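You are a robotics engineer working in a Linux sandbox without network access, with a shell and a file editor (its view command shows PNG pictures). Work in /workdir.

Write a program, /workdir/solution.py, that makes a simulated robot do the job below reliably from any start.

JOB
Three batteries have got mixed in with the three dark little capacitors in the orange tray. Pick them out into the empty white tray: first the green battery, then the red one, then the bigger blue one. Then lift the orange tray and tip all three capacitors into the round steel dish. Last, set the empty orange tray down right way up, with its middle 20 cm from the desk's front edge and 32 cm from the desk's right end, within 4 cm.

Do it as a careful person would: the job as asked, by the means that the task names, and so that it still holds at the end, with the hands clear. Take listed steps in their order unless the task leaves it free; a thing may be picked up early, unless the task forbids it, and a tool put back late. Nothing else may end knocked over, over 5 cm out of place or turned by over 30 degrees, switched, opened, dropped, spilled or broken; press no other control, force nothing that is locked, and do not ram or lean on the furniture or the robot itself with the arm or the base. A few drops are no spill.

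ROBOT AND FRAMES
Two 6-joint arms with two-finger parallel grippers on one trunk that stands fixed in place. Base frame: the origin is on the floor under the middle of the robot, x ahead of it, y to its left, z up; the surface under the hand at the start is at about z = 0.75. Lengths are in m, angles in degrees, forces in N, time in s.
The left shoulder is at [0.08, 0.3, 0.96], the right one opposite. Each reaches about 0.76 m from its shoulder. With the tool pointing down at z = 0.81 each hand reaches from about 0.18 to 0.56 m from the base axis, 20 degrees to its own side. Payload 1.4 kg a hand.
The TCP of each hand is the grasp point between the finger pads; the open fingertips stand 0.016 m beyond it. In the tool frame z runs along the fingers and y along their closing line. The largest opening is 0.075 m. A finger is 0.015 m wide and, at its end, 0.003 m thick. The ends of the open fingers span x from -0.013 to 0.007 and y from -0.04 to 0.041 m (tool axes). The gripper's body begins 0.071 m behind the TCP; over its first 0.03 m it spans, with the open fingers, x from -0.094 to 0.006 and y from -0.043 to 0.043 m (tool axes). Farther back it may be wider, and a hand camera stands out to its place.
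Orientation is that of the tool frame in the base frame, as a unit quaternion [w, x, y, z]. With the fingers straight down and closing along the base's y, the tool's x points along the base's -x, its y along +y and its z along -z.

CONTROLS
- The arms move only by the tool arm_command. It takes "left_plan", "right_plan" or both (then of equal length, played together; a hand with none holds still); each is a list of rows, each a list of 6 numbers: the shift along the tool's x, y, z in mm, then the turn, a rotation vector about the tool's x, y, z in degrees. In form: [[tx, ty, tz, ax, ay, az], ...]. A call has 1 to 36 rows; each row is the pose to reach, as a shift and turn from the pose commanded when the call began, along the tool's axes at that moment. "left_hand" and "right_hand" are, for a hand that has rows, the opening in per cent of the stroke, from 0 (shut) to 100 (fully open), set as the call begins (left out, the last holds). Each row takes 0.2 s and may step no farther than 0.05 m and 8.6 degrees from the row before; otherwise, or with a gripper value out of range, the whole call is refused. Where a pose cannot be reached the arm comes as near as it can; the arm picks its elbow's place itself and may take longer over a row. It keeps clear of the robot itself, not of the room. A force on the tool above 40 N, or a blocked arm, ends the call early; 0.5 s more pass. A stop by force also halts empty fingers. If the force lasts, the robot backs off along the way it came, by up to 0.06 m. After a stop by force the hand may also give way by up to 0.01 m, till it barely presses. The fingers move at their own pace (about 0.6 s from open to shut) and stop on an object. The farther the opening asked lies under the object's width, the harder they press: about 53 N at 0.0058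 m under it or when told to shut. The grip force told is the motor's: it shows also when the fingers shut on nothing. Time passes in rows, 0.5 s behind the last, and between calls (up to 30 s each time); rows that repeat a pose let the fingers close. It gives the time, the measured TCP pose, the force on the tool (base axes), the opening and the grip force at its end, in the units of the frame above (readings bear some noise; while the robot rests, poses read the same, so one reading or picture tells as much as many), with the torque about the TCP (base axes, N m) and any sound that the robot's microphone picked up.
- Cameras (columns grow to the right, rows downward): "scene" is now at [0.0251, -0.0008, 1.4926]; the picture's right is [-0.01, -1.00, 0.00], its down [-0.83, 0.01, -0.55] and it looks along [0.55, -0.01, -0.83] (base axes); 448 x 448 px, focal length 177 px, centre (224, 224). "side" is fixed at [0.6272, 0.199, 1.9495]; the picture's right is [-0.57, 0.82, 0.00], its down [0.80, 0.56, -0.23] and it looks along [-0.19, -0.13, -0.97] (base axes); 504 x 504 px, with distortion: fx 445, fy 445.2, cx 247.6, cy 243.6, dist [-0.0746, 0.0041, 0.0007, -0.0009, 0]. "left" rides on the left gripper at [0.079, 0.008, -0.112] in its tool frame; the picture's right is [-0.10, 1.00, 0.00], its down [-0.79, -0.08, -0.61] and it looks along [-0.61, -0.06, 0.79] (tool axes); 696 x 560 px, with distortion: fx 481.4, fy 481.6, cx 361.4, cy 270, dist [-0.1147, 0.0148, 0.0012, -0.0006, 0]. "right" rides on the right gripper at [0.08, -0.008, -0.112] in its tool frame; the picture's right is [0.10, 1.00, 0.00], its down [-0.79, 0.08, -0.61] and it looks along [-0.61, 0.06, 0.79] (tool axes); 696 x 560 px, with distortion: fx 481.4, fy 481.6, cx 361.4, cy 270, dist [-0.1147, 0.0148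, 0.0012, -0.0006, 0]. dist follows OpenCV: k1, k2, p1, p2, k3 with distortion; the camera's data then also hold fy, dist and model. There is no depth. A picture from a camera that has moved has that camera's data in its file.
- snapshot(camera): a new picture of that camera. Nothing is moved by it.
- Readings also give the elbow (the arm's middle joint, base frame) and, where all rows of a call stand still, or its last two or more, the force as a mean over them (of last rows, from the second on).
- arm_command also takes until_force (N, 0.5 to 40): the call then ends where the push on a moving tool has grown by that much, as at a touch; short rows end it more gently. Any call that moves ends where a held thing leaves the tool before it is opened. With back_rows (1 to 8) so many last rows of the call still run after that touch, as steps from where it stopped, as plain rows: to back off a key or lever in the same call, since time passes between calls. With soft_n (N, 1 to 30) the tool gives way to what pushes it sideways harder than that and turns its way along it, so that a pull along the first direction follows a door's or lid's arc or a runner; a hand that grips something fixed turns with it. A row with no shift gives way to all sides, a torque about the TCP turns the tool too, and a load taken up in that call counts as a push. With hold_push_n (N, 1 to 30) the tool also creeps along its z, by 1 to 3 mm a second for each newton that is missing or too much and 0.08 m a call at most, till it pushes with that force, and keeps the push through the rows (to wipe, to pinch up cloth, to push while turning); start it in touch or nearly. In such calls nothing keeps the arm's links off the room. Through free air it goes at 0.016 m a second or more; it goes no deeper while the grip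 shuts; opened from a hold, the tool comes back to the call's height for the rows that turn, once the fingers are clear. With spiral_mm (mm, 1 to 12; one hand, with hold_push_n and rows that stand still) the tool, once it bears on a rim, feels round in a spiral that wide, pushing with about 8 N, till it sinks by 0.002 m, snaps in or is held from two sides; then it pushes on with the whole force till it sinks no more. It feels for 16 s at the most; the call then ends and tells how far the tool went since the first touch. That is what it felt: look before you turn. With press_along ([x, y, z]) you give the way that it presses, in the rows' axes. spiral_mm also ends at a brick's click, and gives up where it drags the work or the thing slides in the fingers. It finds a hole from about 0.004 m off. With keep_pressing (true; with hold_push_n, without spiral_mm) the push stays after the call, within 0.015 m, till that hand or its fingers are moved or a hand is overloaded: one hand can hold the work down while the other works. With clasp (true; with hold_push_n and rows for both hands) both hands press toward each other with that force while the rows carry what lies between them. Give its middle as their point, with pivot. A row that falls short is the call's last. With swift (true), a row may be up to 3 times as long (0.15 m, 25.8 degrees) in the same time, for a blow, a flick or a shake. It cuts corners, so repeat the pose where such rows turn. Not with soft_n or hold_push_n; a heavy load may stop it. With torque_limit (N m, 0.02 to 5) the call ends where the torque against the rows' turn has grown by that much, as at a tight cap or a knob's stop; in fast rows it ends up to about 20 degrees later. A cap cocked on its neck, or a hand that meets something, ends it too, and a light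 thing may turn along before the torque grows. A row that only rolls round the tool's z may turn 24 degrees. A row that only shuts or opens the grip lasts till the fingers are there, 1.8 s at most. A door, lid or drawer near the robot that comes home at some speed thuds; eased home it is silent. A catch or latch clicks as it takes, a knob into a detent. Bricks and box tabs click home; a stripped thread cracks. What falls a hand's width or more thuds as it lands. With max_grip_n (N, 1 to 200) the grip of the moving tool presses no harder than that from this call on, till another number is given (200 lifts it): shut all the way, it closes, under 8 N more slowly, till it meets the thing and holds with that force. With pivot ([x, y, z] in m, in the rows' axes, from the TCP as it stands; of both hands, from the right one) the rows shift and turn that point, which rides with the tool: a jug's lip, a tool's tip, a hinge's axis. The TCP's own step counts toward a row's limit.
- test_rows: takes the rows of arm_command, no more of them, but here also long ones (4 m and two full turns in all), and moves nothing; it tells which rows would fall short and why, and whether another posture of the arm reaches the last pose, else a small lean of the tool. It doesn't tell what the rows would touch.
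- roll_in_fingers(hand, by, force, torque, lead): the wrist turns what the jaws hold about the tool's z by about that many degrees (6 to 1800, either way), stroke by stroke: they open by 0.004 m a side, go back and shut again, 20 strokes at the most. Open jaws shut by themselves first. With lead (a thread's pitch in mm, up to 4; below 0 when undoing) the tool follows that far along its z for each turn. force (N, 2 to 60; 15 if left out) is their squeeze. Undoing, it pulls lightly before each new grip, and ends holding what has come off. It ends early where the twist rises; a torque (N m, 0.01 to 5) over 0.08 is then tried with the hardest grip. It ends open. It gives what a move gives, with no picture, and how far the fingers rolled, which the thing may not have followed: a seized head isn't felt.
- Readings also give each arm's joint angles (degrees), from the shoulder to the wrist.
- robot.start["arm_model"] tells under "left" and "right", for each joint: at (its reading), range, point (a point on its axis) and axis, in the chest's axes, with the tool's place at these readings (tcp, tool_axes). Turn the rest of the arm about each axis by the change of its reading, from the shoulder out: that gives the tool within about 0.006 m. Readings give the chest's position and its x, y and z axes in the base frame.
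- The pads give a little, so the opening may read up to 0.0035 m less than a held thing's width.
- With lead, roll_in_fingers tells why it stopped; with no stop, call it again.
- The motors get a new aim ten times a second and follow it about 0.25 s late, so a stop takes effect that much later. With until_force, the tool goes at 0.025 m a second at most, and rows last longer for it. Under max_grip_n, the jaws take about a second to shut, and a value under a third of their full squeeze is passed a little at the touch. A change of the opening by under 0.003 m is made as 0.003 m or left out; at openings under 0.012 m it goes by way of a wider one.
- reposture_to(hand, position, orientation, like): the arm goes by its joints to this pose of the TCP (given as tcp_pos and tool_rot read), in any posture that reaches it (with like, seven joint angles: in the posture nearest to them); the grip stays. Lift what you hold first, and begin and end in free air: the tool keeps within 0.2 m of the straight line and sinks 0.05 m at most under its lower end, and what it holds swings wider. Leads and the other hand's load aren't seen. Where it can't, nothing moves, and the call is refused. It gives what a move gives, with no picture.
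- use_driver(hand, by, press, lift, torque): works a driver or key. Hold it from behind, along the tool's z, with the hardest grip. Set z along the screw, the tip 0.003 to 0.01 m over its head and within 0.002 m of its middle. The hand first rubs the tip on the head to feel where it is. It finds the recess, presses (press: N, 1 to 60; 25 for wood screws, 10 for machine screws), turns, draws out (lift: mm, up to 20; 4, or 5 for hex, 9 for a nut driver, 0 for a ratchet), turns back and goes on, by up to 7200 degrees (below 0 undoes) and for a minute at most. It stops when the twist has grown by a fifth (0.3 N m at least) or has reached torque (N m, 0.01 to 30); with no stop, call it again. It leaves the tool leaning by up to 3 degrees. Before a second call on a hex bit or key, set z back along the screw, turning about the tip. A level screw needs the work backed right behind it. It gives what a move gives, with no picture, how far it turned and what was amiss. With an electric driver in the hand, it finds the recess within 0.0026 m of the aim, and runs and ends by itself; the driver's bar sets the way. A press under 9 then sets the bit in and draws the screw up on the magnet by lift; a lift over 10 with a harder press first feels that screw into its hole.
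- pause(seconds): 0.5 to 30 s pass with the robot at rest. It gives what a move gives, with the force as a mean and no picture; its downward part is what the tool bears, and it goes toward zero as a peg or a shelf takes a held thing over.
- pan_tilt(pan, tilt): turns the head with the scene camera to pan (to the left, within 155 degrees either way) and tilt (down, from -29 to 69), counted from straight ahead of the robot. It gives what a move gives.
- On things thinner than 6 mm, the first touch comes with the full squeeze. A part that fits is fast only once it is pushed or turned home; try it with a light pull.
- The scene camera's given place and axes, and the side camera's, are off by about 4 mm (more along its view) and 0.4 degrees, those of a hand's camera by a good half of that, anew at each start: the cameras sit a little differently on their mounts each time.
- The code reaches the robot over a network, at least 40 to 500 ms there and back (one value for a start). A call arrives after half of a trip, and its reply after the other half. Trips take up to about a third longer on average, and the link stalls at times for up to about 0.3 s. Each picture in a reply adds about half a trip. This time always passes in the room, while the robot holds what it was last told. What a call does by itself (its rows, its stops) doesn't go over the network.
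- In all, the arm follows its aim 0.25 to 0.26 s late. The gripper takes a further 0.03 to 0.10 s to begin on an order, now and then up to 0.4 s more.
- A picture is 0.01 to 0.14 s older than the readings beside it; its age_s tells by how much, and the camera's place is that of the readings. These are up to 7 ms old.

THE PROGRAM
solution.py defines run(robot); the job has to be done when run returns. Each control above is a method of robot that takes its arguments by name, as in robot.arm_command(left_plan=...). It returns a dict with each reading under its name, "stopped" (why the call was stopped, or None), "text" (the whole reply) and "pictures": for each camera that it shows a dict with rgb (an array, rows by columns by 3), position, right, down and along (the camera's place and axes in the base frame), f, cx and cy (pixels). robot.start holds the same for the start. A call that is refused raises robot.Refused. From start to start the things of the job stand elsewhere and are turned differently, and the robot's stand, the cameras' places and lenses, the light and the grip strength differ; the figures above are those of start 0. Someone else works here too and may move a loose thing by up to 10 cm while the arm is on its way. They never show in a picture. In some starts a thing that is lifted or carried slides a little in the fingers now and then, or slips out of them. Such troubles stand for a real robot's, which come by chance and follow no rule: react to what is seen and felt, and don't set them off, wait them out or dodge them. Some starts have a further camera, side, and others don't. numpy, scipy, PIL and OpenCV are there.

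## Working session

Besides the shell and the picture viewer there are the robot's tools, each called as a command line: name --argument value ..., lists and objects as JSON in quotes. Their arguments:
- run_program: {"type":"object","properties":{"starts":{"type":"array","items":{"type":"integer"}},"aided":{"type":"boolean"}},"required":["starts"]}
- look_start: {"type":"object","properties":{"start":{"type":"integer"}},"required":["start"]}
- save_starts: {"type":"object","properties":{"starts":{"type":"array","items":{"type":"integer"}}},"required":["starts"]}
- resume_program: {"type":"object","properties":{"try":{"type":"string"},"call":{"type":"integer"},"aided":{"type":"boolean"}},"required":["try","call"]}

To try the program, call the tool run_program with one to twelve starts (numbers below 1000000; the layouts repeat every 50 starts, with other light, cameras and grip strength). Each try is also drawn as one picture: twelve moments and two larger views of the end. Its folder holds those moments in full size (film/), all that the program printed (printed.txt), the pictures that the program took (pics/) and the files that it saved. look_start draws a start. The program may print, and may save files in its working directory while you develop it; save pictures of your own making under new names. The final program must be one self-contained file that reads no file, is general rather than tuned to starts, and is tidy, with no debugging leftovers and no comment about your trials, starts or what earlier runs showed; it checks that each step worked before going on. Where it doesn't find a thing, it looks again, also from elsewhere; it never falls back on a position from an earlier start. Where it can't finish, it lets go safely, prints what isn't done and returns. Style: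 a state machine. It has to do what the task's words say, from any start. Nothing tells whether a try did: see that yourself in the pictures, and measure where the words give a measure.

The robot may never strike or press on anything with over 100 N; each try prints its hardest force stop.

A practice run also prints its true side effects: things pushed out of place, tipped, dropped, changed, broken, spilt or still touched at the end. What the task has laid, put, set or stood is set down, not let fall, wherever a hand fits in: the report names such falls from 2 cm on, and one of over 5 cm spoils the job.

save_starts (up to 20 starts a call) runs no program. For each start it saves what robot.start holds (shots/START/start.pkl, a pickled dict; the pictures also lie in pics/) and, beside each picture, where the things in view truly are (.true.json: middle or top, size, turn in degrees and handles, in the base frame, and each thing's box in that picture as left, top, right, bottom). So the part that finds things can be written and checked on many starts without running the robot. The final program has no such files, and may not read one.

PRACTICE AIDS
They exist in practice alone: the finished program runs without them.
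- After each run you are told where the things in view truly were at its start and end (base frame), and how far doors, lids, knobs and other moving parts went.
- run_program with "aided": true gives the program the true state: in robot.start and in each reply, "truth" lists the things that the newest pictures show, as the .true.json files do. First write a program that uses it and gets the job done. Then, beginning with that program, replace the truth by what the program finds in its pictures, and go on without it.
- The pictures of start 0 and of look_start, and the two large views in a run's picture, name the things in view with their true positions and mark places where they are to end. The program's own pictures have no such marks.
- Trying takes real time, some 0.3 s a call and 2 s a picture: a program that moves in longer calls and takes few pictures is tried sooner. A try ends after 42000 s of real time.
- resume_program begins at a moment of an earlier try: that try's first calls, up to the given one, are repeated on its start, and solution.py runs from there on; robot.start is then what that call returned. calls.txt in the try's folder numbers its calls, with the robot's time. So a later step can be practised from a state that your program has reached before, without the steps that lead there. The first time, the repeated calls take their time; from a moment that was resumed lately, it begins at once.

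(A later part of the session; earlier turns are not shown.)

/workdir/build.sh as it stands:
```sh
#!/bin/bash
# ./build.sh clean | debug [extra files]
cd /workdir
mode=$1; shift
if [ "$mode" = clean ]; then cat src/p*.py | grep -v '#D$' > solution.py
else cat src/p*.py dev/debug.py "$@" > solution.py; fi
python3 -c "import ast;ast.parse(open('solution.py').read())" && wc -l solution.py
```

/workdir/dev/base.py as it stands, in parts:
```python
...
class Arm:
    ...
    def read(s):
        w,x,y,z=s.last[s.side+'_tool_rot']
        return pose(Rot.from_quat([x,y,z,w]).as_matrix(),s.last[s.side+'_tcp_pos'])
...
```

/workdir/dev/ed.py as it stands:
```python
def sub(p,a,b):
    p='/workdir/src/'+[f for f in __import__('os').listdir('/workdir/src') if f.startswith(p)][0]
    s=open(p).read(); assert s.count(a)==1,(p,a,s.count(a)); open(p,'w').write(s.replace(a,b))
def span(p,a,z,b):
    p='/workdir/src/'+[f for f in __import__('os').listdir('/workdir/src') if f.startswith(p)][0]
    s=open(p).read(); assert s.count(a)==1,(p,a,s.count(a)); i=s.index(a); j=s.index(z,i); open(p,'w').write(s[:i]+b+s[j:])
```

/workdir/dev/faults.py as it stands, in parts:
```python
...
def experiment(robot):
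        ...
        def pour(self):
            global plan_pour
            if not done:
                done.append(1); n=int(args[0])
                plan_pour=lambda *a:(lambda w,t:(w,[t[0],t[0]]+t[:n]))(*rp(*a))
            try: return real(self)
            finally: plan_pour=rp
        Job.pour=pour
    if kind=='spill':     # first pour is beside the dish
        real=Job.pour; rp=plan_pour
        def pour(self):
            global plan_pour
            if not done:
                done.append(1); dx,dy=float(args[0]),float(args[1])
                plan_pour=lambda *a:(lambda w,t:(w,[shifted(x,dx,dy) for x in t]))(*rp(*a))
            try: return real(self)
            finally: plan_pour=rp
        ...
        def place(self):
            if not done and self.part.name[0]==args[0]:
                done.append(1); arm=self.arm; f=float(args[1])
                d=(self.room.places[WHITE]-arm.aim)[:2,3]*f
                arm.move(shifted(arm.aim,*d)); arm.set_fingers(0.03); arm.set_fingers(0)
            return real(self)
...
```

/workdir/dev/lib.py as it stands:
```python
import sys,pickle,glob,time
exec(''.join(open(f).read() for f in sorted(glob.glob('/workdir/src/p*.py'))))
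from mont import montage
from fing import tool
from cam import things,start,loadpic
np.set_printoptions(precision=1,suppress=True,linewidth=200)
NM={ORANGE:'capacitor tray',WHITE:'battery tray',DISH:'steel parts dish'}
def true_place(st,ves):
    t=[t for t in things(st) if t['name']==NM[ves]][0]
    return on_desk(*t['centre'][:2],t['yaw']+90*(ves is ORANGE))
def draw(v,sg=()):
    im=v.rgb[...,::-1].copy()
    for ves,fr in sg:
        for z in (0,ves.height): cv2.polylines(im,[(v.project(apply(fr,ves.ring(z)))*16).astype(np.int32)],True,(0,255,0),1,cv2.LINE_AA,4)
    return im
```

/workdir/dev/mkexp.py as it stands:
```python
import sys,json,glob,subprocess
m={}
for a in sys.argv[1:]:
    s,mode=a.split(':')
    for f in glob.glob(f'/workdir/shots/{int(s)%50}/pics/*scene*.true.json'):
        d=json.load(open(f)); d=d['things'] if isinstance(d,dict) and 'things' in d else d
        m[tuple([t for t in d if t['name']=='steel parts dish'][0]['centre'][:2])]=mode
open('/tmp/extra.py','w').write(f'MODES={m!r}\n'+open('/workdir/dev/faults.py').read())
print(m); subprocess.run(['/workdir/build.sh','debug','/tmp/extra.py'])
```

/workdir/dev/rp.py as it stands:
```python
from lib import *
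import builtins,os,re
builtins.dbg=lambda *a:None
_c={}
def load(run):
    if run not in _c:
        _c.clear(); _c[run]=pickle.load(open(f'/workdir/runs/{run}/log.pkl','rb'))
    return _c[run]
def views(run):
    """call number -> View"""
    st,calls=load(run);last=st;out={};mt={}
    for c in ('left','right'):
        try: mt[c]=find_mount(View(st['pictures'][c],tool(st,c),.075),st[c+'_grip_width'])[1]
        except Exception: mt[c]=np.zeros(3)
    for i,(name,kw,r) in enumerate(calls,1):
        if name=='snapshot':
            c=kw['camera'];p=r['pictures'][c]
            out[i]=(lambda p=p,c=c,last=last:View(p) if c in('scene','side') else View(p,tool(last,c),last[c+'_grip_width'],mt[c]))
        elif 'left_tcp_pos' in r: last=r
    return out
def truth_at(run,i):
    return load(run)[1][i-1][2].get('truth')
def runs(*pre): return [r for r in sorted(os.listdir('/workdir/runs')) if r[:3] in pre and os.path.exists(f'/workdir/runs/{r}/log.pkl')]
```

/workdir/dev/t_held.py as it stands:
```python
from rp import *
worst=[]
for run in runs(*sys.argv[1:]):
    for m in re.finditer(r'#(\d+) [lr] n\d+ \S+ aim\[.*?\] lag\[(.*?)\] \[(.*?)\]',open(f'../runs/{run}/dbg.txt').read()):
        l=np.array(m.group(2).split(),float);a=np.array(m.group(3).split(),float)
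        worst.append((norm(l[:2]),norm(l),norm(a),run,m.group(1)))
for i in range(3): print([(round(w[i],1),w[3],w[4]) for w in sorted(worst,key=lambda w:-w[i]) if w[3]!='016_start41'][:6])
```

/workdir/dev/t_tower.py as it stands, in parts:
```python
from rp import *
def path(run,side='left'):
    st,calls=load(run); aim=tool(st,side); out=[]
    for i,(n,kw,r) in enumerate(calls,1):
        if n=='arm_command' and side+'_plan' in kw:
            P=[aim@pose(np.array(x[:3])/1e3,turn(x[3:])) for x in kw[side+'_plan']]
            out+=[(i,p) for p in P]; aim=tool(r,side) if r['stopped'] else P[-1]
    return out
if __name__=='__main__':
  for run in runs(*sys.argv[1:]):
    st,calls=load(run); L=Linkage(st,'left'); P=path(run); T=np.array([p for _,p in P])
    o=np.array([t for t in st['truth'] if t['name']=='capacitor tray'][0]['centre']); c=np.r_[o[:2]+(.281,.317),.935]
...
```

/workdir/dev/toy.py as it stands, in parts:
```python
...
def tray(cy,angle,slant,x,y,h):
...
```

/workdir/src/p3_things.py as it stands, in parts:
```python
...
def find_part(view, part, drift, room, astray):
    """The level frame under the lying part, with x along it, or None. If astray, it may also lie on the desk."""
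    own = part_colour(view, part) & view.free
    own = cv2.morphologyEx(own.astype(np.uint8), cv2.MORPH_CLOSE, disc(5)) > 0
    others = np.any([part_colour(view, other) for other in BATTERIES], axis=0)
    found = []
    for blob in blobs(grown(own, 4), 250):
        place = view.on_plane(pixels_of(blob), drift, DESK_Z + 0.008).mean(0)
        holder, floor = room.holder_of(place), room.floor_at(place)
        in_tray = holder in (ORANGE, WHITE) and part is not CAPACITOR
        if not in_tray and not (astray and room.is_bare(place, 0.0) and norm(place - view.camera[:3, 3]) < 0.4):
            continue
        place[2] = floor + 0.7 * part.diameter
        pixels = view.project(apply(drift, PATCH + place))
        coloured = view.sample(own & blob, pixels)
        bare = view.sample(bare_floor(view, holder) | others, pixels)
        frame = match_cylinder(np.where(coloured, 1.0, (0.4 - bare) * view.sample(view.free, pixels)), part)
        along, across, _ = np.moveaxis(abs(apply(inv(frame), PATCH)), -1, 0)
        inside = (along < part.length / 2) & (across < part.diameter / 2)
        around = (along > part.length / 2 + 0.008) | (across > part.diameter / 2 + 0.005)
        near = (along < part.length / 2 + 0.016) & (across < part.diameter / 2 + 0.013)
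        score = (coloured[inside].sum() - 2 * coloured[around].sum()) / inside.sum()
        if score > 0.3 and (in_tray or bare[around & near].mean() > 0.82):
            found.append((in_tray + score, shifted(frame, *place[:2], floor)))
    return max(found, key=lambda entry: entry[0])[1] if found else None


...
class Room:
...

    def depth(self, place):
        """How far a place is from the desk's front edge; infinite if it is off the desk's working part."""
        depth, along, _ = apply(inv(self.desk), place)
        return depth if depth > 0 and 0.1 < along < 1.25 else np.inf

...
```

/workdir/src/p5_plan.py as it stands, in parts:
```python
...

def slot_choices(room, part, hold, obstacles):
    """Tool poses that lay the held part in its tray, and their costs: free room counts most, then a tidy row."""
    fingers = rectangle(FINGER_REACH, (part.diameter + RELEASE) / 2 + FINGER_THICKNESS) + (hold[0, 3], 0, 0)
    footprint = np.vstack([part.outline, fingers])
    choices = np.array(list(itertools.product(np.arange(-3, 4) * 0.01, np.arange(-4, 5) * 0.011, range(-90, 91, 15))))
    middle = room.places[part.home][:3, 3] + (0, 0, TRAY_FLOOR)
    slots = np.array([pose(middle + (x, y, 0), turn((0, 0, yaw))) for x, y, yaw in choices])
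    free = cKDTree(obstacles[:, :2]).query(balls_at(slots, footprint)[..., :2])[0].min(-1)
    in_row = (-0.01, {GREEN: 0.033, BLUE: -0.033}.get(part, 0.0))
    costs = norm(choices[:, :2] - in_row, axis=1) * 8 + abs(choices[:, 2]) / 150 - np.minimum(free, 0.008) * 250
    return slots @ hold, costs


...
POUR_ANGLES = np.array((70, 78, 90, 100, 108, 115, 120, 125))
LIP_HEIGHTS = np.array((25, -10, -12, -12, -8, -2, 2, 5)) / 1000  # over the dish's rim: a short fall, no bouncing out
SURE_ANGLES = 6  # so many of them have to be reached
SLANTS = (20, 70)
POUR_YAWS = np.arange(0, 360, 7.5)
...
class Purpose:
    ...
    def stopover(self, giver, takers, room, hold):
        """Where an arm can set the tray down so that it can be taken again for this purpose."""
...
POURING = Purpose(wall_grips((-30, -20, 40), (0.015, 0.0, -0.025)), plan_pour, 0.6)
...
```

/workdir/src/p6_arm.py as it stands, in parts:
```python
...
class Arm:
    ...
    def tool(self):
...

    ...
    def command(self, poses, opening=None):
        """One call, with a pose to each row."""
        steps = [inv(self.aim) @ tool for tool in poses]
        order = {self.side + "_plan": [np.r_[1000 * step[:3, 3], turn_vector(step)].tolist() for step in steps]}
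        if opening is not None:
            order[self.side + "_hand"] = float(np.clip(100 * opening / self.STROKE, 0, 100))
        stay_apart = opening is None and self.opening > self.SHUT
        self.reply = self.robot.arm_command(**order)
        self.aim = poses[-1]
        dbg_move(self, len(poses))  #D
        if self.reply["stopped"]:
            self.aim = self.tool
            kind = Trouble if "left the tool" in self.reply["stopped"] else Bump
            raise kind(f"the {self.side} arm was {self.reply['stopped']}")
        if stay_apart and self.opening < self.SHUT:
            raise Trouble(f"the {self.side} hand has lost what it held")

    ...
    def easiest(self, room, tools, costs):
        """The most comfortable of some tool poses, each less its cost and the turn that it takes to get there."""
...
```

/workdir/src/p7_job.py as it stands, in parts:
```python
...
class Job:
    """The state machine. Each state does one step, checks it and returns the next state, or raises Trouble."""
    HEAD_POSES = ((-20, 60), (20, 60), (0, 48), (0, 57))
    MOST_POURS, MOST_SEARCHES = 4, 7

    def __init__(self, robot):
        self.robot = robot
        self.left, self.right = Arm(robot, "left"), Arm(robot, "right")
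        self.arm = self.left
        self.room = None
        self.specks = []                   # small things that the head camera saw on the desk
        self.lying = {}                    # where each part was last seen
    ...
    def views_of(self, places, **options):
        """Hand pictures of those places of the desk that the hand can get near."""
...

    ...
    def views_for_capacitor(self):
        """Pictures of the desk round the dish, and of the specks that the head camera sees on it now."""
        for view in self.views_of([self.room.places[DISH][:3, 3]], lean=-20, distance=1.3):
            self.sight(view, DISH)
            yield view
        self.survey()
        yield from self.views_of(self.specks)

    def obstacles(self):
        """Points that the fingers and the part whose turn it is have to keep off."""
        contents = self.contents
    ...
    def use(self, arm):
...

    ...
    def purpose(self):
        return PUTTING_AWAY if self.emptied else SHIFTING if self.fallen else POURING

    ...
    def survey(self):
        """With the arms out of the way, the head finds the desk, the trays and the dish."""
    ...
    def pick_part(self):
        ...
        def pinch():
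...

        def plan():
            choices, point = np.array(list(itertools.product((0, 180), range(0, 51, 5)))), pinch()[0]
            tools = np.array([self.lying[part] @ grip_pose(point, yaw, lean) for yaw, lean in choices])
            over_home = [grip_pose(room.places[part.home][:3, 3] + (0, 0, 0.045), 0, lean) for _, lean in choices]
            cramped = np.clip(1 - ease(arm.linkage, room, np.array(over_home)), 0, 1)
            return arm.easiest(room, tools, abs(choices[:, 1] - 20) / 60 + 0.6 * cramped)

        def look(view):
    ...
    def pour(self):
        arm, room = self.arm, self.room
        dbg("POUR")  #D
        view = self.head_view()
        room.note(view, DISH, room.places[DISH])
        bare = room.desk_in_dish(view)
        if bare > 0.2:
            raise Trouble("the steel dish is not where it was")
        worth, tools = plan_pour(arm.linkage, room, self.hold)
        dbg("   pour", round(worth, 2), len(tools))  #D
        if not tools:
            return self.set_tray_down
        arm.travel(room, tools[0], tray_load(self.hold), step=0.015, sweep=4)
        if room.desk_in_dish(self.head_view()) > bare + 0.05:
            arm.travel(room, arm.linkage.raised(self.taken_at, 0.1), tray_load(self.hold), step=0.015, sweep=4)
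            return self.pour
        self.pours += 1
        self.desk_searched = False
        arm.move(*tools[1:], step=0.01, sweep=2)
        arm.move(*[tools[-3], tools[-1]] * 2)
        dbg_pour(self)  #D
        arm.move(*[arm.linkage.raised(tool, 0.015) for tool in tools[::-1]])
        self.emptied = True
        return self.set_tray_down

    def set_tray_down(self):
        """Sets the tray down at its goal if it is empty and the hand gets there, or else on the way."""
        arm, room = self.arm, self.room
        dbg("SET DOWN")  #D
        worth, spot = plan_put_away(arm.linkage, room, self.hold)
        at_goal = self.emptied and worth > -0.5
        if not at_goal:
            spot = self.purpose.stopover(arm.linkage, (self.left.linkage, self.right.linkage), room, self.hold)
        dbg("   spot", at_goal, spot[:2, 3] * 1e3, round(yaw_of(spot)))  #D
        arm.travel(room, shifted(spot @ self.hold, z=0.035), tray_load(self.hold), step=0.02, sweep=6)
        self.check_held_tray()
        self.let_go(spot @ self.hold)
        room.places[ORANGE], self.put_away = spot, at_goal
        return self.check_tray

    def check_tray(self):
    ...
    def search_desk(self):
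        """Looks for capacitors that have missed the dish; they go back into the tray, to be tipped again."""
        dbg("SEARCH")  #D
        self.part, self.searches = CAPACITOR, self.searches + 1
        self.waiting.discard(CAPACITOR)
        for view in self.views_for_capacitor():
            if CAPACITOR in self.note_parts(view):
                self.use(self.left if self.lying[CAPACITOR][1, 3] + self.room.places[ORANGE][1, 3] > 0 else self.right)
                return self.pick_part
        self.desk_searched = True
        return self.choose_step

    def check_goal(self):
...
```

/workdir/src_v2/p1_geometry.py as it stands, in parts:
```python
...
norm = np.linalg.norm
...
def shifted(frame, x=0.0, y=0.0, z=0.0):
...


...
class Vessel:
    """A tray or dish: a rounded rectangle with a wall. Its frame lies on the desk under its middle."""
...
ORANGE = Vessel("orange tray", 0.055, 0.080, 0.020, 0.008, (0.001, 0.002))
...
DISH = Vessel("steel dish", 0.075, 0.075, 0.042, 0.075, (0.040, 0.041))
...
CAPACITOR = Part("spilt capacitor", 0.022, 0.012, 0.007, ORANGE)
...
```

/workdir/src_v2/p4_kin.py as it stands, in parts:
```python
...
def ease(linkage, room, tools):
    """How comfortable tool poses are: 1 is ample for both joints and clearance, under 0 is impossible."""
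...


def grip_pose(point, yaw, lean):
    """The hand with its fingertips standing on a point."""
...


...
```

```bash
cd /workdir/dev && cat ed.py && cat > e1.py <<'E'
from ed import *
sub('p5','''def slot_choices(''','''def pinch_choices(linkage, room, part, frame, point):
    """Tool poses that pinch a lying part at a point, their leans, and how comfortable each lean is over its tray."""
    yaws, leans = np.array(list(itertools.product((0, 180), range(0, 51, 5)))).T
    tools = np.array([frame @ grip_pose(point, yaw, lean) for yaw, lean in zip(yaws, leans)])
    over_home = np.array([grip_pose(room.places[part.home][:3, 3] + (0, 0, 0.045), 0, lean) for lean in leans])
    return tools, leans, ease(linkage, room, over_home)


def slot_choices(''')
sub('p7','''            choices, point = np.array(list(itertools.product((0, 180), range(0, 51, 5)))), pinch()[0]
            tools = np.array([self.lying[part] @ grip_pose(point, yaw, lean) for yaw, lean in choices])
            over_home = [grip_pose(room.places[part.home][:3, 3] + (0, 0, 0.045), 0, lean) for _, lean in choices]
            cramped = np.clip(1 - ease(arm.linkage, room, np.array(over_home)), 0, 1)
            return arm.easiest(room, tools, abs(choices[:, 1] - 20) / 60 + 0.6 * cramped)
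''','''            tools, leans, over_home = pinch_choices(arm.linkage, room, part, self.lying[part], pinch()[0])
            return arm.easiest(room, tools, abs(leans - 20) / 60 + 0.6 * np.clip(1 - over_home, 0, 1))
''')
sub('p7','''        self.survey()
        yield from self.views_of(self.specks)
''','''        self.survey()
        for speck in self.specks:
            self.use(self.left if speck[1] > -0.05 else self.right)
            yield from self.views_of([speck])
''')
sub('p7','''SHIFTING if self.fallen else POURING''','''SHIFTING if self.fallen or self.put_away else POURING''')
sub('p7','''        self.pours += 1
        self.desk_searched = False
''','''        self.pours += 1
''')
sub('p7','''        if not at_goal:
            spot = self.purpose.stopover(arm.linkage, (self.left.linkage, self.right.linkage), room, self.hold)
''','''        if CAPACITOR in self.waiting and not at_goal:
            spot = POURING.stopover(arm.linkage, [self.left.linkage], room.sparing(self.lying[CAPACITOR]), self.hold)
        elif not at_goal:
            spot = self.purpose.stopover(arm.linkage, [self.left.linkage, self.right.linkage], room, self.hold)
''')
sub('p7','''        room.places[ORANGE], self.put_away = spot, at_goal
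''','''        room.places[ORANGE], self.put_away = spot, at_goal
        self.desk_searched = False  # the tray may have hidden something where it stood before
''')
sub('p7','''                self.use(self.left if self.lying[CAPACITOR][1, 3] + self.room.places[ORANGE][1, 3] > 0 else self.right)
                return self.pick_part
        self.desk_searched = True
        return self.choose_step
''','''                return self.reach_for_capacitor
        self.desk_searched = True
        return self.choose_step

    def reach_for_capacitor(self):
        """Chooses the arm that can take the spilt capacitor to the tray. If neither can, the tray is brought back."""
        def worth(arm):
            tools, _, over_home = pinch_choices(arm.linkage, self.room, CAPACITOR, self.lying[CAPACITOR], (0, 0, 0))
            return np.minimum(ease(arm.linkage, self.room, tools), over_home).max()

        best = max((self.left, self.right), key=worth)
        dbg("REACH", best.side, worth(self.left).round(2), worth(self.right).round(2))  #D
        if self.put_away and worth(best) < 0.3:
            self.emptied = False
            return self.take_tray
        self.use(best)
        return self.pick_part
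''')
sub('p7','MOST_POURS, MOST_SEARCHES = 4, 7','MOST_POURS, MOST_SEARCHES = 4, 10')
sub('p3','''    def depth(self, place):''','''    def sparing(self, frame):
        """The room with a patch of the desk round a frame kept free."""
        room = copy.copy(self)
        room.places = {**self.places, Vessel("patch", 0.03, 0.03, 0.012, 0.03, ()): frame}
        return room

    def depth(self, place):''')
E
./py e1.py; cat toy1.out
```

```text
def sub(p,a,b):
    p='/workdir/src/'+[f for f in __import__('os').listdir('/workdir/src') if f.startswith(p)][0]
    s=open(p).read(); assert s.count(a)==1,(p,a,s.count(a)); open(p,'w').write(s.replace(a,b))
def span(p,a,z,b):
    p='/workdir/src/'+[f for f in __import__('os').listdir('/workdir/src') if f.startswith(p)][0]
    s=open(p).read(); assert s.count(a)==1,(p,a,s.count(a)); i=s.index(a); j=s.index(z,i); open(p,'w').write(s[:i]+b+s[j:])
```

```bash
cd /workdir/dev; ps aux | grep toy1 | head -4; cat toy1.out; sleep 500; cat toy1.out
```

```text
agent    10557  0.0  0.0   4320  2692 ?        S    18:04   0:00 grep toy1
old20 y-8              | d0.25 out  15 by cap [8 5 2] stay 1 vh p50/90 [0.65 0.97] wall p50/80/95 [23. 40. 58.]
old20 y-8              | d0.25 out  15 by cap [8 5 2] stay 1 vh p50/90 [0.65 0.97] wall p50/80/95 [23. 40. 58.]
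low20 y-8              | d0.25 out   7 by cap [3 4 1] stay 0 vh p50/90 [0.53 0.83] wall p50/80/95 [ 0. 29. 46.]
```

```bash
cd /workdir/dev && cat > e2.py <<'E'
from ed import *
span('p5','LIP_HEIGHTS =','SURE_ANGLES','LIP_HEIGHTS = np.array((25, -4, -6, -6, -2, 4, 8, 11)) / 1000  # of the lowest corner over the dish\'s rim\n')
sub('p5','SLANTS = (20, 70)','SLANTS = (30, 20, 70)')
s=open('faults.py').read()
s=s.replace("    if kind=='spill':","""    if kind=='late':      # as spill, and nothing is searched for until the tray is at its goal
        kind='spill'; rs=Job.search_desk; was=[]
        def search(self):
            if self.put_away: was.append(1)
            if was: return rs(self)
            self.desk_searched=True; return self.choose_step
        Job.search_desk=search
    if kind=='spill':""")
open('faults.py','w').write(s)
E
./py e2.py; ./py mkexp.py 22:late,0,0.16 36:late,0,0.16; cat rep.sh
```

```text
1786 solution.py
{(0.496, 0.019): 'late,0,0.16', (0.472, -0.097): 'late,0,0.16'}
#!/bin/bash
cd /workdir; dev/py check.py $1 | sed 's/ wood.*specks/ specks/' | cut -c5-140; dev/py t_tower.py $1 | sed 's/ b[0-9]* motor z [0-9]*//g'; echo; dev/py t_held.py $1 | head -1 | sed 's/np.float64//g'
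```

run_program --starts '[22,36]' --aided true

```text
start 22: the program ran to its end; ended at 647 s after 300 calls; force stops 0; side effects: none; picture: runs/026_start22/film.png
truly, at the start (base frame, m): small battery middle [0.505, 0.24, 0.759], turned 0.0 degrees; battery tray middle [0.512, 0.494, 0.758], turned -178.0 degrees; small battery middle [0.505, 0.2, 0.759], turned 0.0 degrees; aa battery middle [0.505, 0.16, 0.761], turned 0.0 degrees; capacitor tray middle [0.52, 0.2, 0.76], turned -90.0 degrees; steel parts dish middle [0.496, 0.019, 0.771], turned -177.0 degrees; capacitor middle [0.555, 0.249, 0.759], turned -90.0 degrees; capacitor middle [0.555, 0.164, 0.76], turned -90.0 degrees; bare desk strip top [0.48, 0.07, 0.75], turned -90.0 degrees; power resistor middle [0.686, -0.308, 0.758], turned -84.0 degrees; glass fuse middle [0.692, -0.202, 0.757], turned -98.0 degrees; precision screwdriver middle [0.723, -0.421, 0.756], turned -6.0 degrees; power resistor middle [0.73, -0.31, 0.758], turned -89.0 degrees; parts tray middle [0.735, -0.27, 0.758], turned -92.0 degrees; precision screwdriver middle [0.733, -0.454, 0.756], turned 3.0 degrees; blown fuse middle [0.732, -0.204, 0.757], turned -88.0 degrees
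truly, at the end (base frame, m): small battery middle [0.503, 0.524, 0.759], turned 2.0 degrees; battery tray middle [0.512, 0.494, 0.758], turned -178.0 degrees; small battery middle [0.506, 0.491, 0.759], turned 2.0 degrees; aa battery middle [0.502, 0.451, 0.761], turned -177.0 degrees; capacitor tray middle [0.55, -0.175, 0.76], turned -88.0 degrees; steel parts dish middle [0.496, 0.019, 0.771], turned -177.0 degrees; capacitor middle [0.47, 0.004, 0.769], turned -5.0 degrees; capacitor middle [0.53, 0.174, 0.756], turned 150.0 degrees; bare desk strip top [0.48, 0.07, 0.75], turned -90.0 degrees
truly, parts that move: computer power button slides from 0 (shut) to 2 (open) mm: -0 at the start, -0 to -0 on the way, -0 at the end
FAULT late,0,0.16
Trouble: the right arm cannot get there
Trouble: the right arm cannot get there
Trouble: the right arm cannot get there
Trouble: the fingers missed the spilt capacitor
Trouble: the right arm cannot get there
Trouble: the right arm cannot get there
Trouble: the right arm cannot get there
Trouble: the right arm cannot get there
off goal [-3.   5.1]
Not done: putting the spilt capacitor in the orange tray

start 36: the program ran to its end; ended at 283 s after 157 calls; force stops 0; side effects: none; picture: runs/026_start36/film.png
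truly, at the start (base frame, m): small battery middle [0.505, 0.14, 0.759], turned 0.0 degrees; battery tray middle [0.507, 0.327, 0.758], turned 50.0 degrees; small battery middle [0.505, 0.1, 0.759], turned 0.0 degrees; aa battery middle [0.505, 0.06, 0.761], turned 0.0 degrees; capacitor tray middle [0.52, 0.1, 0.76], turned -90.0 degrees; steel parts dish middle [0.472, -0.097, 0.771], turned -15.0 degrees; capacitor middle [0.555, 0.149, 0.759], turned -90.0 degrees; capacitor middle [0.555, 0.064, 0.76], turned -90.0 degrees; bare desk strip top [0.48, -0.03, 0.75], turned -90.0 degrees; glass fuse middle [0.692, -0.302, 0.757], turned -98.0 degrees; power resistor middle [0.686, -0.408, 0.758], turned -84.0 degrees; blown fuse middle [0.732, -0.304, 0.757], turned -88.0 degrees; parts tray middle [0.735, -0.37, 0.758], turned -92.0 degrees; power resistor middle [0.73, -0.41, 0.758], turned -89.0 degrees; precision screwdriver middle [0.723, -0.521, 0.756], turned -6.0 degrees; plastic jug middle [0.584, 0.637, 0.818], turned -10.0 degrees
truly, at the end (base frame, m): small battery middle [0.504, 0.36, 0.759], turned 1.0 degrees; battery tray middle [0.507, 0.327, 0.758], turned 50.0 degrees; small battery middle [0.499, 0.325, 0.759], turned 0.0 degrees; aa battery middle [0.504, 0.298, 0.761], turned 1.0 degrees; capacitor tray middle [0.446, 0.125, 0.77], turned -89.0 degrees; steel parts dish middle [0.472, -0.097, 0.771], turned -15.0 degrees; capacitor middle [0.406, 0.123, 0.755], turned 11.0 degrees; capacitor middle [0.504, 0.092, 0.756], turned -129.0 degrees; bare desk strip top [0.48, -0.03, 0.75], turned -90.0 degrees; screw tray middle [0.725, 0.05, 0.756], turned -94.0 degrees
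truly, parts that move: computer power button slides from 0 (shut) to 2 (open) mm: -0 at the start, -0 to -0 on the way, -0 at the end
FAULT late,0,0.16
Trouble: the left arm was stopped in row 5 (left hand): the held thing left the tool; the commanded pose is now the measured one
Trouble: the left arm was held back
Trouble: the left arm was held back
Trouble: the left arm was held back
Trouble: the left arm was held back
Trouble: the left arm was held back
Trouble: the left arm was held back
Trouble: the left arm was held back
Trouble: the left arm was held back
Trouble: the left arm was held back
Trouble: the left arm was held back
Trouble: the left arm was held back
Trouble while giving up: the left arm was held back
Not done: setting the orange tray down at its place
```

```bash
cd /workdir/runs && grep -n "TROUBLE" 026_start36/dbg.txt | head -3; awk '/^POUR/{f=1} f' 026_start36/dbg.txt | cut -c1-170 | head -50; echo ======; awk '/^POUR/{f=1} f' 026_start22/dbg.txt | grep -v '^  #\|sight\|held\|miss\|dish wood\|parts' | cut -c1-130 | head -90
```

```text
101:TROUBLE Trouble('the left arm was stopped in row 5 (left hand): the held thing left the tool; the commanded pose is now the measured one') 
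207:TROUBLE Bump('the left arm was held back') 
214:TROUBLE Bump('the left arm was held back') 
POUR
  #105 snap scene
   dish wood 0.0
   pour 0.8 8
  #106 l n30 t174.6 aim[532.6  82.9 895.9] lag[ -5.    4.9 -15.4] [1.3 2.1 0.7] w2.5 F[ 0.1  0.3 -3.2] m56 
  #107 snap scene
   dish wood 0.0
  #108 l n36 t182.4 aim[516.7 112.9 867. ] lag[ 1.8 -9.7  2.8] [6.6 1.4 0.4] w2.5 F[-2.9 -1.4  1.5] m-47 
  #109 l n8 t183.4 aim[516.7 112.9 867. ] lag[ 1.5 -9.5 -8.9] [7.6 2.8 0.5] w2.5 F[ 3.2 -0.3 -4.5] m-47 
  #110 snap scene
    TRUE capacitor tray [467.  82. 872.] -128.0 116
    TRUE capacitor [406. 123. 755.] 11.0 90
    TRUE capacitor [451. 210. 754.] -156.0 45
    TRUE capacitor [503.  93. 756.] -128.0 90
  #111 l n13 t187.3 aim[532.6  82.9 910. ] lag[  1.4 -12.   -4.9] [8.1 1.8 0.2] w2.5 F[-7.7  1.4 -1.6] m54 
SET DOWN
   spot False [448.5 121.2] 0
  #112 l n21 t198.2 aim[395.4 141.5 810.5] lag[ 1.3 -1.8 11.1] [8.8 1.3 0.3] w2.5 F[0.5 0.1 1.1] m20 
  #113 snap left
   held 0.99 [0.1 0.2 0.1] [-0.  -0.1  0. ]
  #114 l n4 t200.3 aim[395.4 141.8 790.5] lag[-0.2  0.9 10.8] [8.9 1.7 0.6] w2.5 F[0.  0.1 0.2] m20 
  #115 l n6 t202.3 aim[395.6 140.9 761.5] lag[ 5.2  0.7 19.5] [6.9 0.2 0.5] w2.5 F[-0.8 -0.1  3.8] m24 
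   miss [ 5.4 -0.2  5.5]
  #116 l n2 t203.5 aim[395.6 140.9 783. ] lag[-3.5  1.1  4. ] [7.5 2.7 0.3] w2.5 F[ 1.2  0.  -3.8] m24 
  #117 l n4 t205.3 aim[395.6 140.9 783. ] lag[-2.5  1.   5.9] [7.7 2.4 0.3] w14.5 F[ 1.4  0.  -2.8] m24 
  #118 l n5 t207.1 aim[395.6 140.9 833. ] lag[-2.7 -5.6  5.4] [7.7 2.4 0.2] w14.5 F[-0.9  0.3 -1.7] m24 
CHECK TRAY
  #119 l n4 t208.8 aim[448.5 126.5 887.4] lag[  2.2 -12.5   6.7] [7.5 1.5 0.1] w74.5 F[-8.   3.7 -1.5] m16 
  #120 snap left
   sight orange tray [444.1 124.9] yaw -0.1 s0.99 d2.6 e[-1.6 -0.7  8.1] TRUE [446. 125. 770.] -89.0 2
   contents 0
TAKE TRAY
   grip right 1.0 (array([ -6. , -78.5,  21.1]), array([ 3.4,  0. , -9.4]))
  #121 l n12 t212.9 aim[220.  460.  948.1] lag[  5.5 -27.4  55.4] [7.8 1.6 0.8] w74.5 F[2.  0.1 0.7] m20 
  #122 l n12 t216.2 aim[448.5 126.5 887.4] lag[  2.  -10.9   5.9] [ 8.1  1.7 -0. ] w74.5 F[-8.2  2.5 -0.6] m16 
TROUBLE Bump('the left arm was held back') 
RECOVER
  #123 l n4 t217.8 aim[448.5 126.5 887.4] lag[  2.1 -11.    6. ] [ 8.1  1.7 -0. ] w74.5 F[-5.3  1.1 -0.1] m16 
  #124 l n5 t219.6 aim[448.5 126.5 937.4] lag[  3.3 -17.6  -2.8] [8.2 2.5 0.1] w74.5 F[-0.7  0.1 -1.5] m16 
SURVEY
  #125 l n12 t223.0 aim[220.  460.  948.1] lag[  4.6 -26.   57.3] [7.5 1.8 0.8] w74.5 F[2.5 0.6 1.8] m20 
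  #126 l n12 t226.2 aim[448.5 126.5 937.4] lag[  3.3 -17.1   7. ] [8.3 1.5 0.4] w74.5 F[-9.4  1.8 -3. ] m16 
TROUBLE Bump('the left arm was held back') 
RECOVER
  #127 l n4 t227.8 aim[448.5 126.5 937.4] lag[  3.5 -17.2   7.2] [8.2 1.4 0.4] w74.5 F[-5.2  0.5 -1.5] m16 
  #128 l n5 t229.6 aim[448.5 126.5 987.4] lag[  5.1 -24.2   5.6] [8.1 1.1 0.4] w74.5 F[-4.3  1.9 -2.4] m14 
SURVEY
  #129 l n12 t232.9 aim[220.  460.  948.1] lag[  4.8 -27.3  56.8] [7.6 1.9 0.6] w74.5 F[3.  0.6 1.8] m20 
  #130 l n12 t236.2 aim[448.5 126.5 987.4] lag[  4.4 -24.8   5.3] [8.2 1.6 0.2] w74.5 F[-8.8  2.9 -3.5] m14 
TROUBLE Bump('the left arm was held back') 
======
POUR
   pour 0.8 7
    TRUE capacitor tray [489. 193. 887.] -111.0 116
    TRUE capacitor [423. 190. 755.] 6.0 90
    TRUE capacitor [406. 114. 754.] 110.0 45
    TRUE capacitor [530. 174. 756.] 150.0 45
SET DOWN
   spot False [441. 218.] 0
CHECK TRAY
   contents 0
TAKE TRAY
   grip right 1.0 (array([-33.5, -78.5,  20.5]), array([ 5.7,  0. , -8.2]))
   grip right 0.98 (array([ -8.5, -78.5,  20.5]), array([ 5.7,  0. , -8.2]))
SET DOWN
   spot True [ 551. -182.] 0
CHECK TRAY
   contents 0
SEARCH
REACH right -2.84 1.75
PICK spilt capacitor
   pinch [0. 0. 0.] 28.0 8.0
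PLACE spilt capacitor
SEARCH
REACH right -2.96 1.58
PICK spilt capacitor
TROUBLE Trouble('the right arm cannot get there') 
RECOVER
SURVEY
room [ 551. -182.] [array([518.4, 494.4]), array([499.7,   9.2]), array([ 560.5, -184.7])] specks [[523.9 178.2 750. ]
 [402.7 121.2 750. ]]
SEARCH
REACH right -2.96 1.56
PICK spilt capacitor
TROUBLE Trouble('the right arm cannot get there') 
RECOVER
SURVEY
room [ 551. -182.] [array([518.4, 494.4]), array([499.9,   9.1]), array([ 560.5, -184.7])] specks [[524.2 178.2 750. ]
 [402.7 121.2 750. ]]
SEARCH
REACH right -2.96 1.58
PICK spilt capacitor
TROUBLE Trouble('the right arm cannot get there') 
RECOVER
SURVEY
room [ 551. -182.] [array([518.4, 494.4]), array([500.1,   9.1]), array([ 560.5, -184.7])] specks [[524.3 177.8 750. ]
 [402.7 121.2 750. ]]
SEARCH
REACH right -2.96 1.57
PICK spilt capacitor
   pinch [0. 0. 0.] 28.0 8.0
RECOVER
SURVEY
room [ 551. -182.] [array([518.4, 494.4]), array([500.2,   8.9]), array([ 560.5, -184.7])] specks [[524.3 177.8 750. ]
 [402.7 121.2 750. ]]
SEARCH
REACH right -2.96 1.63
PICK spilt capacitor
TROUBLE Trouble('the right arm cannot get there') 
RECOVER
SURVEY
room [ 551. -182.] [array([518.4, 494.4]), array([500.3,   9.1]), array([ 560.5, -184.7])] specks [[524.3 177.8 750. ]
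 [402.7 121.2 750. ]]
SEARCH
REACH right -2.96 1.56
PICK spilt capacitor
TROUBLE Trouble('the right arm cannot get there') 
RECOVER
SURVEY
room [ 551. -182.] [array([518.4, 494.4]), array([500. ,   8.9]), array([ 560.5, -184.7])] specks [[524.3 177.8 750. ]
 [402.7 121.2 750. ]]
SEARCH
REACH right -2.96 1.48
PICK spilt capacitor
TROUBLE Trouble('the right arm cannot get there') 
RECOVER
SURVEY
room [ 551. -182.] [array([518.4, 494.4]), array([500.1,   9.4]), array([ 560.5, -184.7])] specks [[524.2 178.5 750. ]
 [402.7 121.2 750. ]]
SEARCH
REACH left -2.96 -4.53
TAKE TRAY
   grip left -1.0 False
   grip right 1.0 (array([-6. , 78.5, 21.1]), array([ 3.4,  0. , -9.4]))
   grip right 1.0 (array([-6. , 78.5, 21.1]), array([ 3.4,  0. , -9.4]))
SET DOWN
   spot False [ 501. -162.] 90
CHECK TRAY
   contents 240
SEARCH
REACH right 0.2 1.68
```

View /workdir/runs/026_start36/film.png

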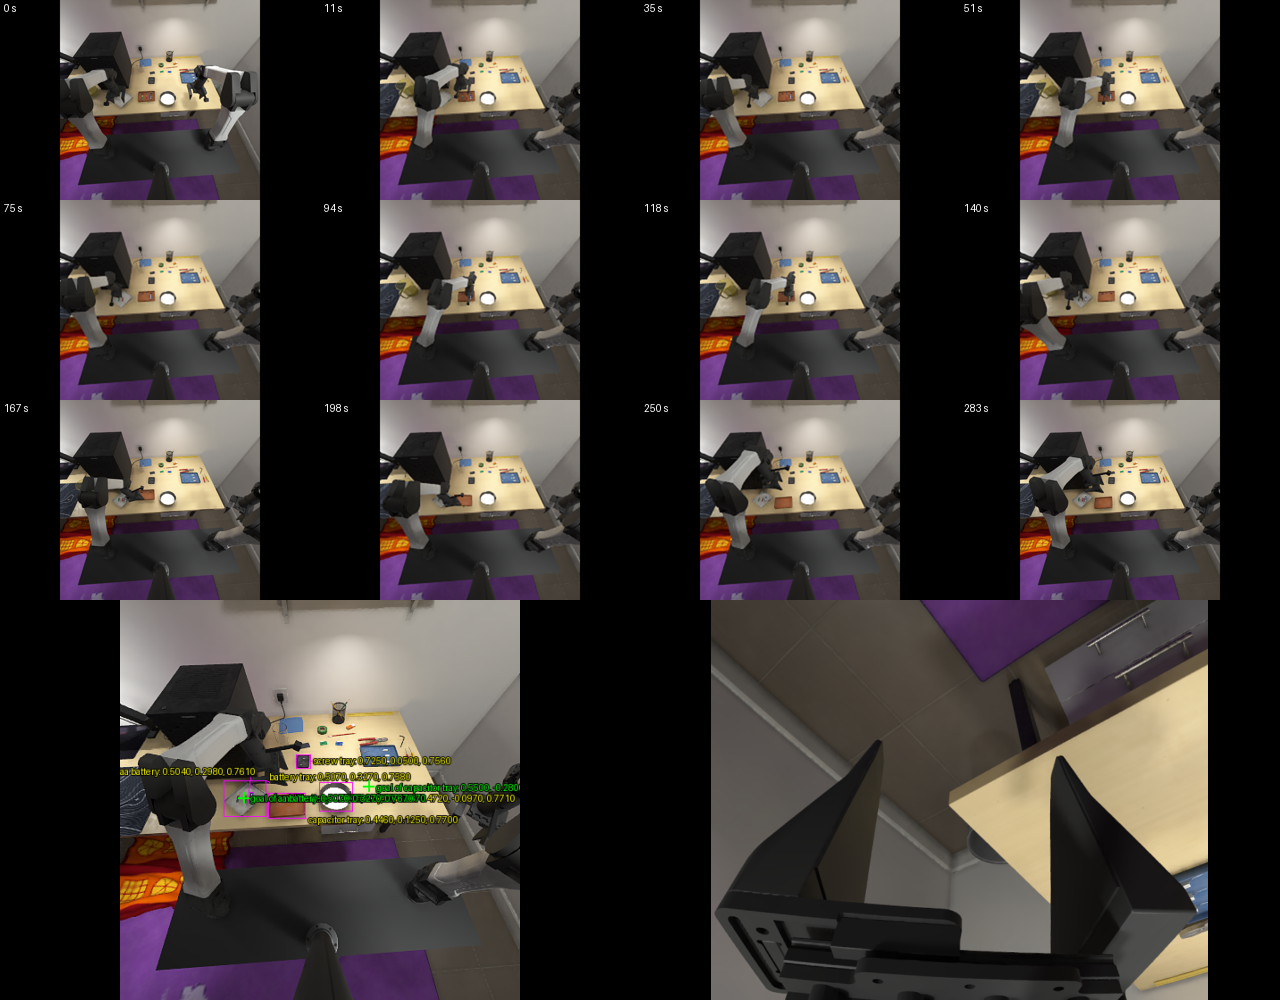

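```bash
cd /workdir/dev && cat > /tmp/a.py <<'E'
from rp import *
st,c=load('026_start36')
for i in (108,109): print(i,c[i-1][2]['text'][:420].replace('\n',' | '),c[i-1][2]['stopped'],'\n')
print([k for k in c[107][2]])
n=0
for r in runs('012','013','014','015','016','020','021','022','023','026'):
    st,c=load(r); k=[(i+1,x[2]['text'].split('\n')[0][:150]) for i,x in enumerate(c) if x[0]=='arm_command' and 'reach' in x[2]['text']]
    if k: print(r,k[:2])
E
./py /tmp/a.py; awk '/^REACH right -2.96 1.58/{f++} f==1' ../runs/026_start22/dbg.txt | head -12 | cut -c1-170; cat toy1.out
```

```text
108 clock: 182.4 | left_tcp_pos: [0.5185, 0.1032, 0.8698] | left_tool_rot: [-0.387, -0.365, -0.593, 0.605] | left_wrist_force: [-2.9, -1.4, 1.5] | left_wrist_torque: [0.02, -0.01, 0.06] | left_grip_width: 0.0025 | left_grasp_force: 54.8 | left_joint angles: [3.5, 63.2, 0.0, 93.8, -88.4, 4.9, 47.2] | left_elbow: [0.315, 0.2839, 1.079] | left hand out of reach, approached as far as the arm can: row 33 (row 33: joint 4 at its end (1 is at th None 

109 clock: 183.4 | left_tcp_pos: [0.5182, 0.1034, 0.8581] | left_tool_rot: [-0.377, -0.36, -0.603, 0.604] | left_wrist_force: [3.2, -0.3, -4.5] | left_wrist_torque: [0.01, -0.06, 0.03] | left_grip_width: 0.0025 | left_grasp_force: 55.2 | left_joint angles: [3.6, 61.5, 0.0, 95.6, -75.7, 4.8, 35.8] | left_elbow: [0.311, 0.2839, 1.0859] | left hand out of reach, approached as far as the arm can: row 1 (row 1: joint 5 at its end (1 is at the  None 

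['stopped', 'text', 'clock', 'left_tcp_pos', 'left_tool_rot', 'left_wrist_force', 'left_wrist_torque', 'left_grip_width', 'left_grasp_force', 'left_joint angles', 'left_elbow', 'left hand out of reach, approached as far as the arm can', 'right_tcp_pos', 'right_tool_rot', 'right_wrist_force', 'right_wrist_torque', 'right_grip_width', 'right_grasp_force', 'right_joint angles', 'right_elbow', "left joints allow a turn about the tool's z of", 'chest position', 'chest axes', 'head pan, tilt', 'truth', 'pictures']
012_start22 [(108, 'clock: 218.8'), (110, 'clock: 220.9')]
014_start30 [(91, 'clock: 176.9')]
023_start16 [(85, 'clock: 139.1')]
026_start22 [(90, 'clock: 172.5'), (91, 'clock: 173.7')]
026_start36 [(108, 'clock: 182.4'), (109, 'clock: 183.4')]
REACH right -2.96 1.58
PICK spilt capacitor
  #146 r n14 t289.2 aim[408.4 110.4 793.1] lag[ 2.1 -0.   5.1] [ 0.4 -0.5 -0.6] w40.0 F[-6.4 -7.5  0.1] m16 
  #147 snap right
   sight orange tray None TRUE [ 556. -181.  760.] -89.0 0
   sight white tray None TRUE [512. 494. 758.] -178.0 0
   parts s[520.9 160. ]90 TRUE [503. 524. 759.]2 [506. 491. 759.]2 [502. 451. 761.]-177
TROUBLE Trouble('the right arm cannot get there') 
RECOVER
  #148 r n4 t292.2 aim[408.4 110.4 793.1] lag[2.1 0.2 5.2] [ 0.3 -0.5 -0.6] w52.0 F[-5.  -6.4 -1. ] m16 
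  #149 r n5 t294.3 aim[408.4 110.4 843.1] lag[ 0.1 -1.  -3.3] [-0.4  0.3 -0.4] w52.0 F[-1.6 -1.6 -0.6] m7 
SURVEY
old20 y-8              | d0.25 out  15 by cap [8 5 2] stay 1 vh p50/90 [0.65 0.97] wall p50/80/95 [23. 40. 58.]
low20 y-8              | d0.25 out   7 by cap [3 4 1] stay 0 vh p50/90 [0.53 0.83] wall p50/80/95 [ 0. 29. 46.]
low30 y0               | d0.25 out   5 by cap [2 3 0] stay 2 vh p50/90 [0.47 0.73] wall p50/80/95 [ 0. 26. 45.]
low30 x-22             | d0.25 out   3 by cap [1 2 1] stay 1 vh p50/90 [0.48 0.76] wall p50/80/95 [ 0. 22. 41.]
```

```bash
cd /workdir/dev && cat > /tmp/a.py <<'E'
from rp import *
for r,ii in (('012_start22',(108,110)),('014_start30',(91,)),('023_start16',(85,)),('026_start22',(90,91)),('026_start36',(108,109))):
    st,c=load(r); L=open(f'/workdir/runs/{r}/dbg.txt').read().split('\n')
    for i in ii:
        k=[k for k in c[i-1][2] if 'out of reach' in k][0]; print(r,i,len(list(c[i-1][1].values())[0]),str(c[i-1][2][k])[:230])
    for l in L:
        if any(l.startswith(f'  #{j} ') and 'lag' in l for j in range(ii[0]-1,ii[0]+5)): print('   ',l[:125])
E
./py /tmp/a.py
```

```text
Traceback (most recent call last):
  File "/tmp/a.py", line 5, in <module>
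    k=[k for k in c[i-1][2] if 'out of reach' in k][0]; print(r,i,len(list(c[i-1][1].values())[0]),str(c[i-1][2][k])[:230])
                                                                  ~~~^^^^^^^^^^^^^^^^^^^^^^^^^^^^^
TypeError: object of type 'float' has no len()
```

```bash
cd /workdir/dev && sed -i "s/len(list(c\[i-1\]\[1\].values())\[0\])/len(c[i-1][1].get('left_plan') or c[i-1][1]['right_plan'])/" /tmp/a.py; ./py /tmp/a.py
```

```text
012_start22 108 6 row 5 (row 5: the arm is stretched; short by 0.017 m and 0.0 degrees)
012_start22 110 5 row 1 (row 1: the arm is stretched; short by 0.004 m and 3.0 degrees)
      #108 r n6 t218.8 aim[503.1 122.8 800.5] lag[-10.8  -5.3  11.5] [ 0.  -0.2  0. ] w26.4 F[-1.6 -2.3  0.5] m-19 
      #110 r n5 t220.9 aim[503.2 125.9 779.5] lag[-11.8  -7.8  31.8] [-1.1 -2.7 -0.4] w26.4 F[ 3.   4.  -1.4] m-21 
      #111 r n2 t222.1 aim[515.  133.7 779.5] lag[-24.5 -18.6  25.4] [-2.8 -4.9 -0.9] w26.4 F[-1.1 -0.1 -0.3] m-29 
      #112 r n2 t223.3 aim[527.6 144.6 779.5] lag[-35.  -27.6  32.9] [-3.6 -7.4 -1.5] w26.4 F[-4.1 -4.8  0.9] m-38 
014_start30 91 28 row 27 (row 27: joint 4 at its end (1 is at the shoulder); short by 0.003 m and 2.0 degrees)
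      #91 l n28 t176.9 aim[507.2  78.9 871. ] lag[ 0.1 -3.5  0.2] [2.3 0.7 0.4] w2.2 F[-3.4 -0.2  1.7] m-12 
      #92 l n8 t179.5 aim[507.2  78.9 871. ] lag[ 2.6 -4.6  2.5] [2.5 0.4 0.3] w2.2 F[-0.5 -1.3  0.3] m-12 
      #94 l n10 t183.3 aim[523.1  35.4 918.2] lag[ 2.2 -2.4  1.2] [ 2.5 -0.1 -0. ] w2.2 F[-4.1  2.  -1. ] m54 
      #95 l n25 t193.9 aim[385.1 164.9 810.1] lag[1.1 0.5 6.4] [ 3.3  0.2 -0.3] w2.2 F[0.4 0.4 0.7] m25 
023_start16 85 9 row 8 (row 8: joint 6 at its end (1 is at the shoulder); short by 0.023 m and 0.0 degrees)
      #85 l n9 t139.1 aim[417.7 -12.5 852.6] lag[ 0.4 22.8  9.1] [ 0.3  1.2 -0.3] w2.2 F[-2.6  1.5 -1. ] m-3 
      #86 l n4 t141.0 aim[417.7 -12.5 852.6] lag[ 1.5 22.5  9.6] [ 0.1  1.  -0.3] w30.2 F[-4.1  0.4 -0.1] m-3 
      #87 l n4 t142.8 aim[417.7 -12.5 852.6] lag[ 2.9 21.7 11. ] [ 0.   0.8 -0.3] w0.0 F[-3.6  1.8  0. ] m-3 
      #88 l n4 t144.5 aim[417.7 -12.5 852.6] lag[ 3.5 21.5 11.7] [ 0.   0.6 -0.4] w11.9 F[-3.5  0.7 -1. ] m-3 
      #89 l n6 t146.5 aim[380.   20.4 902.6] lag[ 8.9 21.3  7.4] [ 0.5  0.3 -0.1] w11.9 F[ 3.9 -2.6 -1.6] m-1 
026_start22 90 32 row 31 (row 31: joint 5 at its end (1 is at the shoulder); short by 0.005 m and 3.0 degrees)
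026_start22 91 10 row 1 (row 1: joint 5 at its end (1 is at the shoulder); short by 0.004 m and 6.0 degrees)
      #90 l n32 t172.5 aim[528.4 241.4 865. ] lag[ 4.8 -4.7  3.4] [3.4 0.8 0.7] w2.3 F[0.2 0.  2.6] m-46 
      #91 l n10 t173.7 aim[528.4 241.4 865. ] lag[ 3.1 -5.2 -0.4] [3.2 1.7 0.7] w2.3 F[ 2.4 -0.4 -1.6] m-46 
      #93 l n11 t177.7 aim[551.7 214.2 909.5] lag[  1.4  -4.6 -13.1] [3.5 3.  0.7] w2.3 F[-1.3  0.8 -2.7] m54 
      #94 l n21 t187.1 aim[388.2 236.5 815.2] lag[-2.7 -0.   2.1] [4.2 2.3 0.1] w2.3 F[-1.9 -1.   0.8] m40 
026_start36 108 36 row 33 (row 33: joint 4 at its end (1 is at the shoulder); short by 0.004 m and 3.0 degrees)
026_start36 109 8 row 1 (row 1: joint 5 at its end (1 is at the shoulder); short by 0.006 m and 5.0 degrees)
      #108 l n36 t182.4 aim[516.7 112.9 867. ] lag[ 1.8 -9.7  2.8] [6.6 1.4 0.4] w2.5 F[-2.9 -1.4  1.5] m-47 
      #109 l n8 t183.4 aim[516.7 112.9 867. ] lag[ 1.5 -9.5 -8.9] [7.6 2.8 0.5] w2.5 F[ 3.2 -0.3 -4.5] m-47 
      #111 l n13 t187.3 aim[532.6  82.9 910. ] lag[  1.4 -12.   -4.9] [8.1 1.8 0.2] w2.5 F[-7.7  1.4 -1.6] m54 
      #112 l n21 t198.2 aim[395.4 141.5 810.5] lag[ 1.3 -1.8 11.1] [8.8 1.3 0.3] w2.5 F[0.5 0.1 1.1] m20 
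```

```bash
cd /workdir/dev && cat > e3.py <<'E'
from ed import *
sub('p6','''        if self.reply["stopped"]:
            self.aim = self.tool
            kind''','''        if self.reply["stopped"] or "out of reach" in self.reply["text"]:
            self.aim = self.tool  # the next rows count from where the tool has got to
        if self.reply["stopped"]:
            kind''')
sub('p3','''            found.append((in_tray + score, shifted(frame, *place[:2], floor)))
''','''            rank = -norm((place - view.tool[:3, 3])[:2]) if part is CAPACITOR else in_tray + score
            found.append((rank, shifted(frame, *place[:2], floor)))
''')
s=open('faults.py').read()
s=s.replace("plan_pour=lambda *a:(lambda w,t:(w,[shifted(x,dx,dy) for x in t]))(*rp(*a))",
"""def plan_pour(L,room,hold):
                    room=copy.copy(room); d=room.places[DISH]
                    room.places={**room.places,DISH:shifted(d,dx,dy),Vessel('x',.075,.075,.03,.075,()):d}
                    return rp(L,room,hold)""")
open('faults.py','w').write(s)
E
./py e3.py; ./py mkexp.py 22:late,0,0.17 36:late,0,0.17; cat toy1.out | tail -n +5
```

```text
1791 solution.py
{(0.496, 0.019): 'late,0,0.17', (0.472, -0.097): 'late,0,0.17'}
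```

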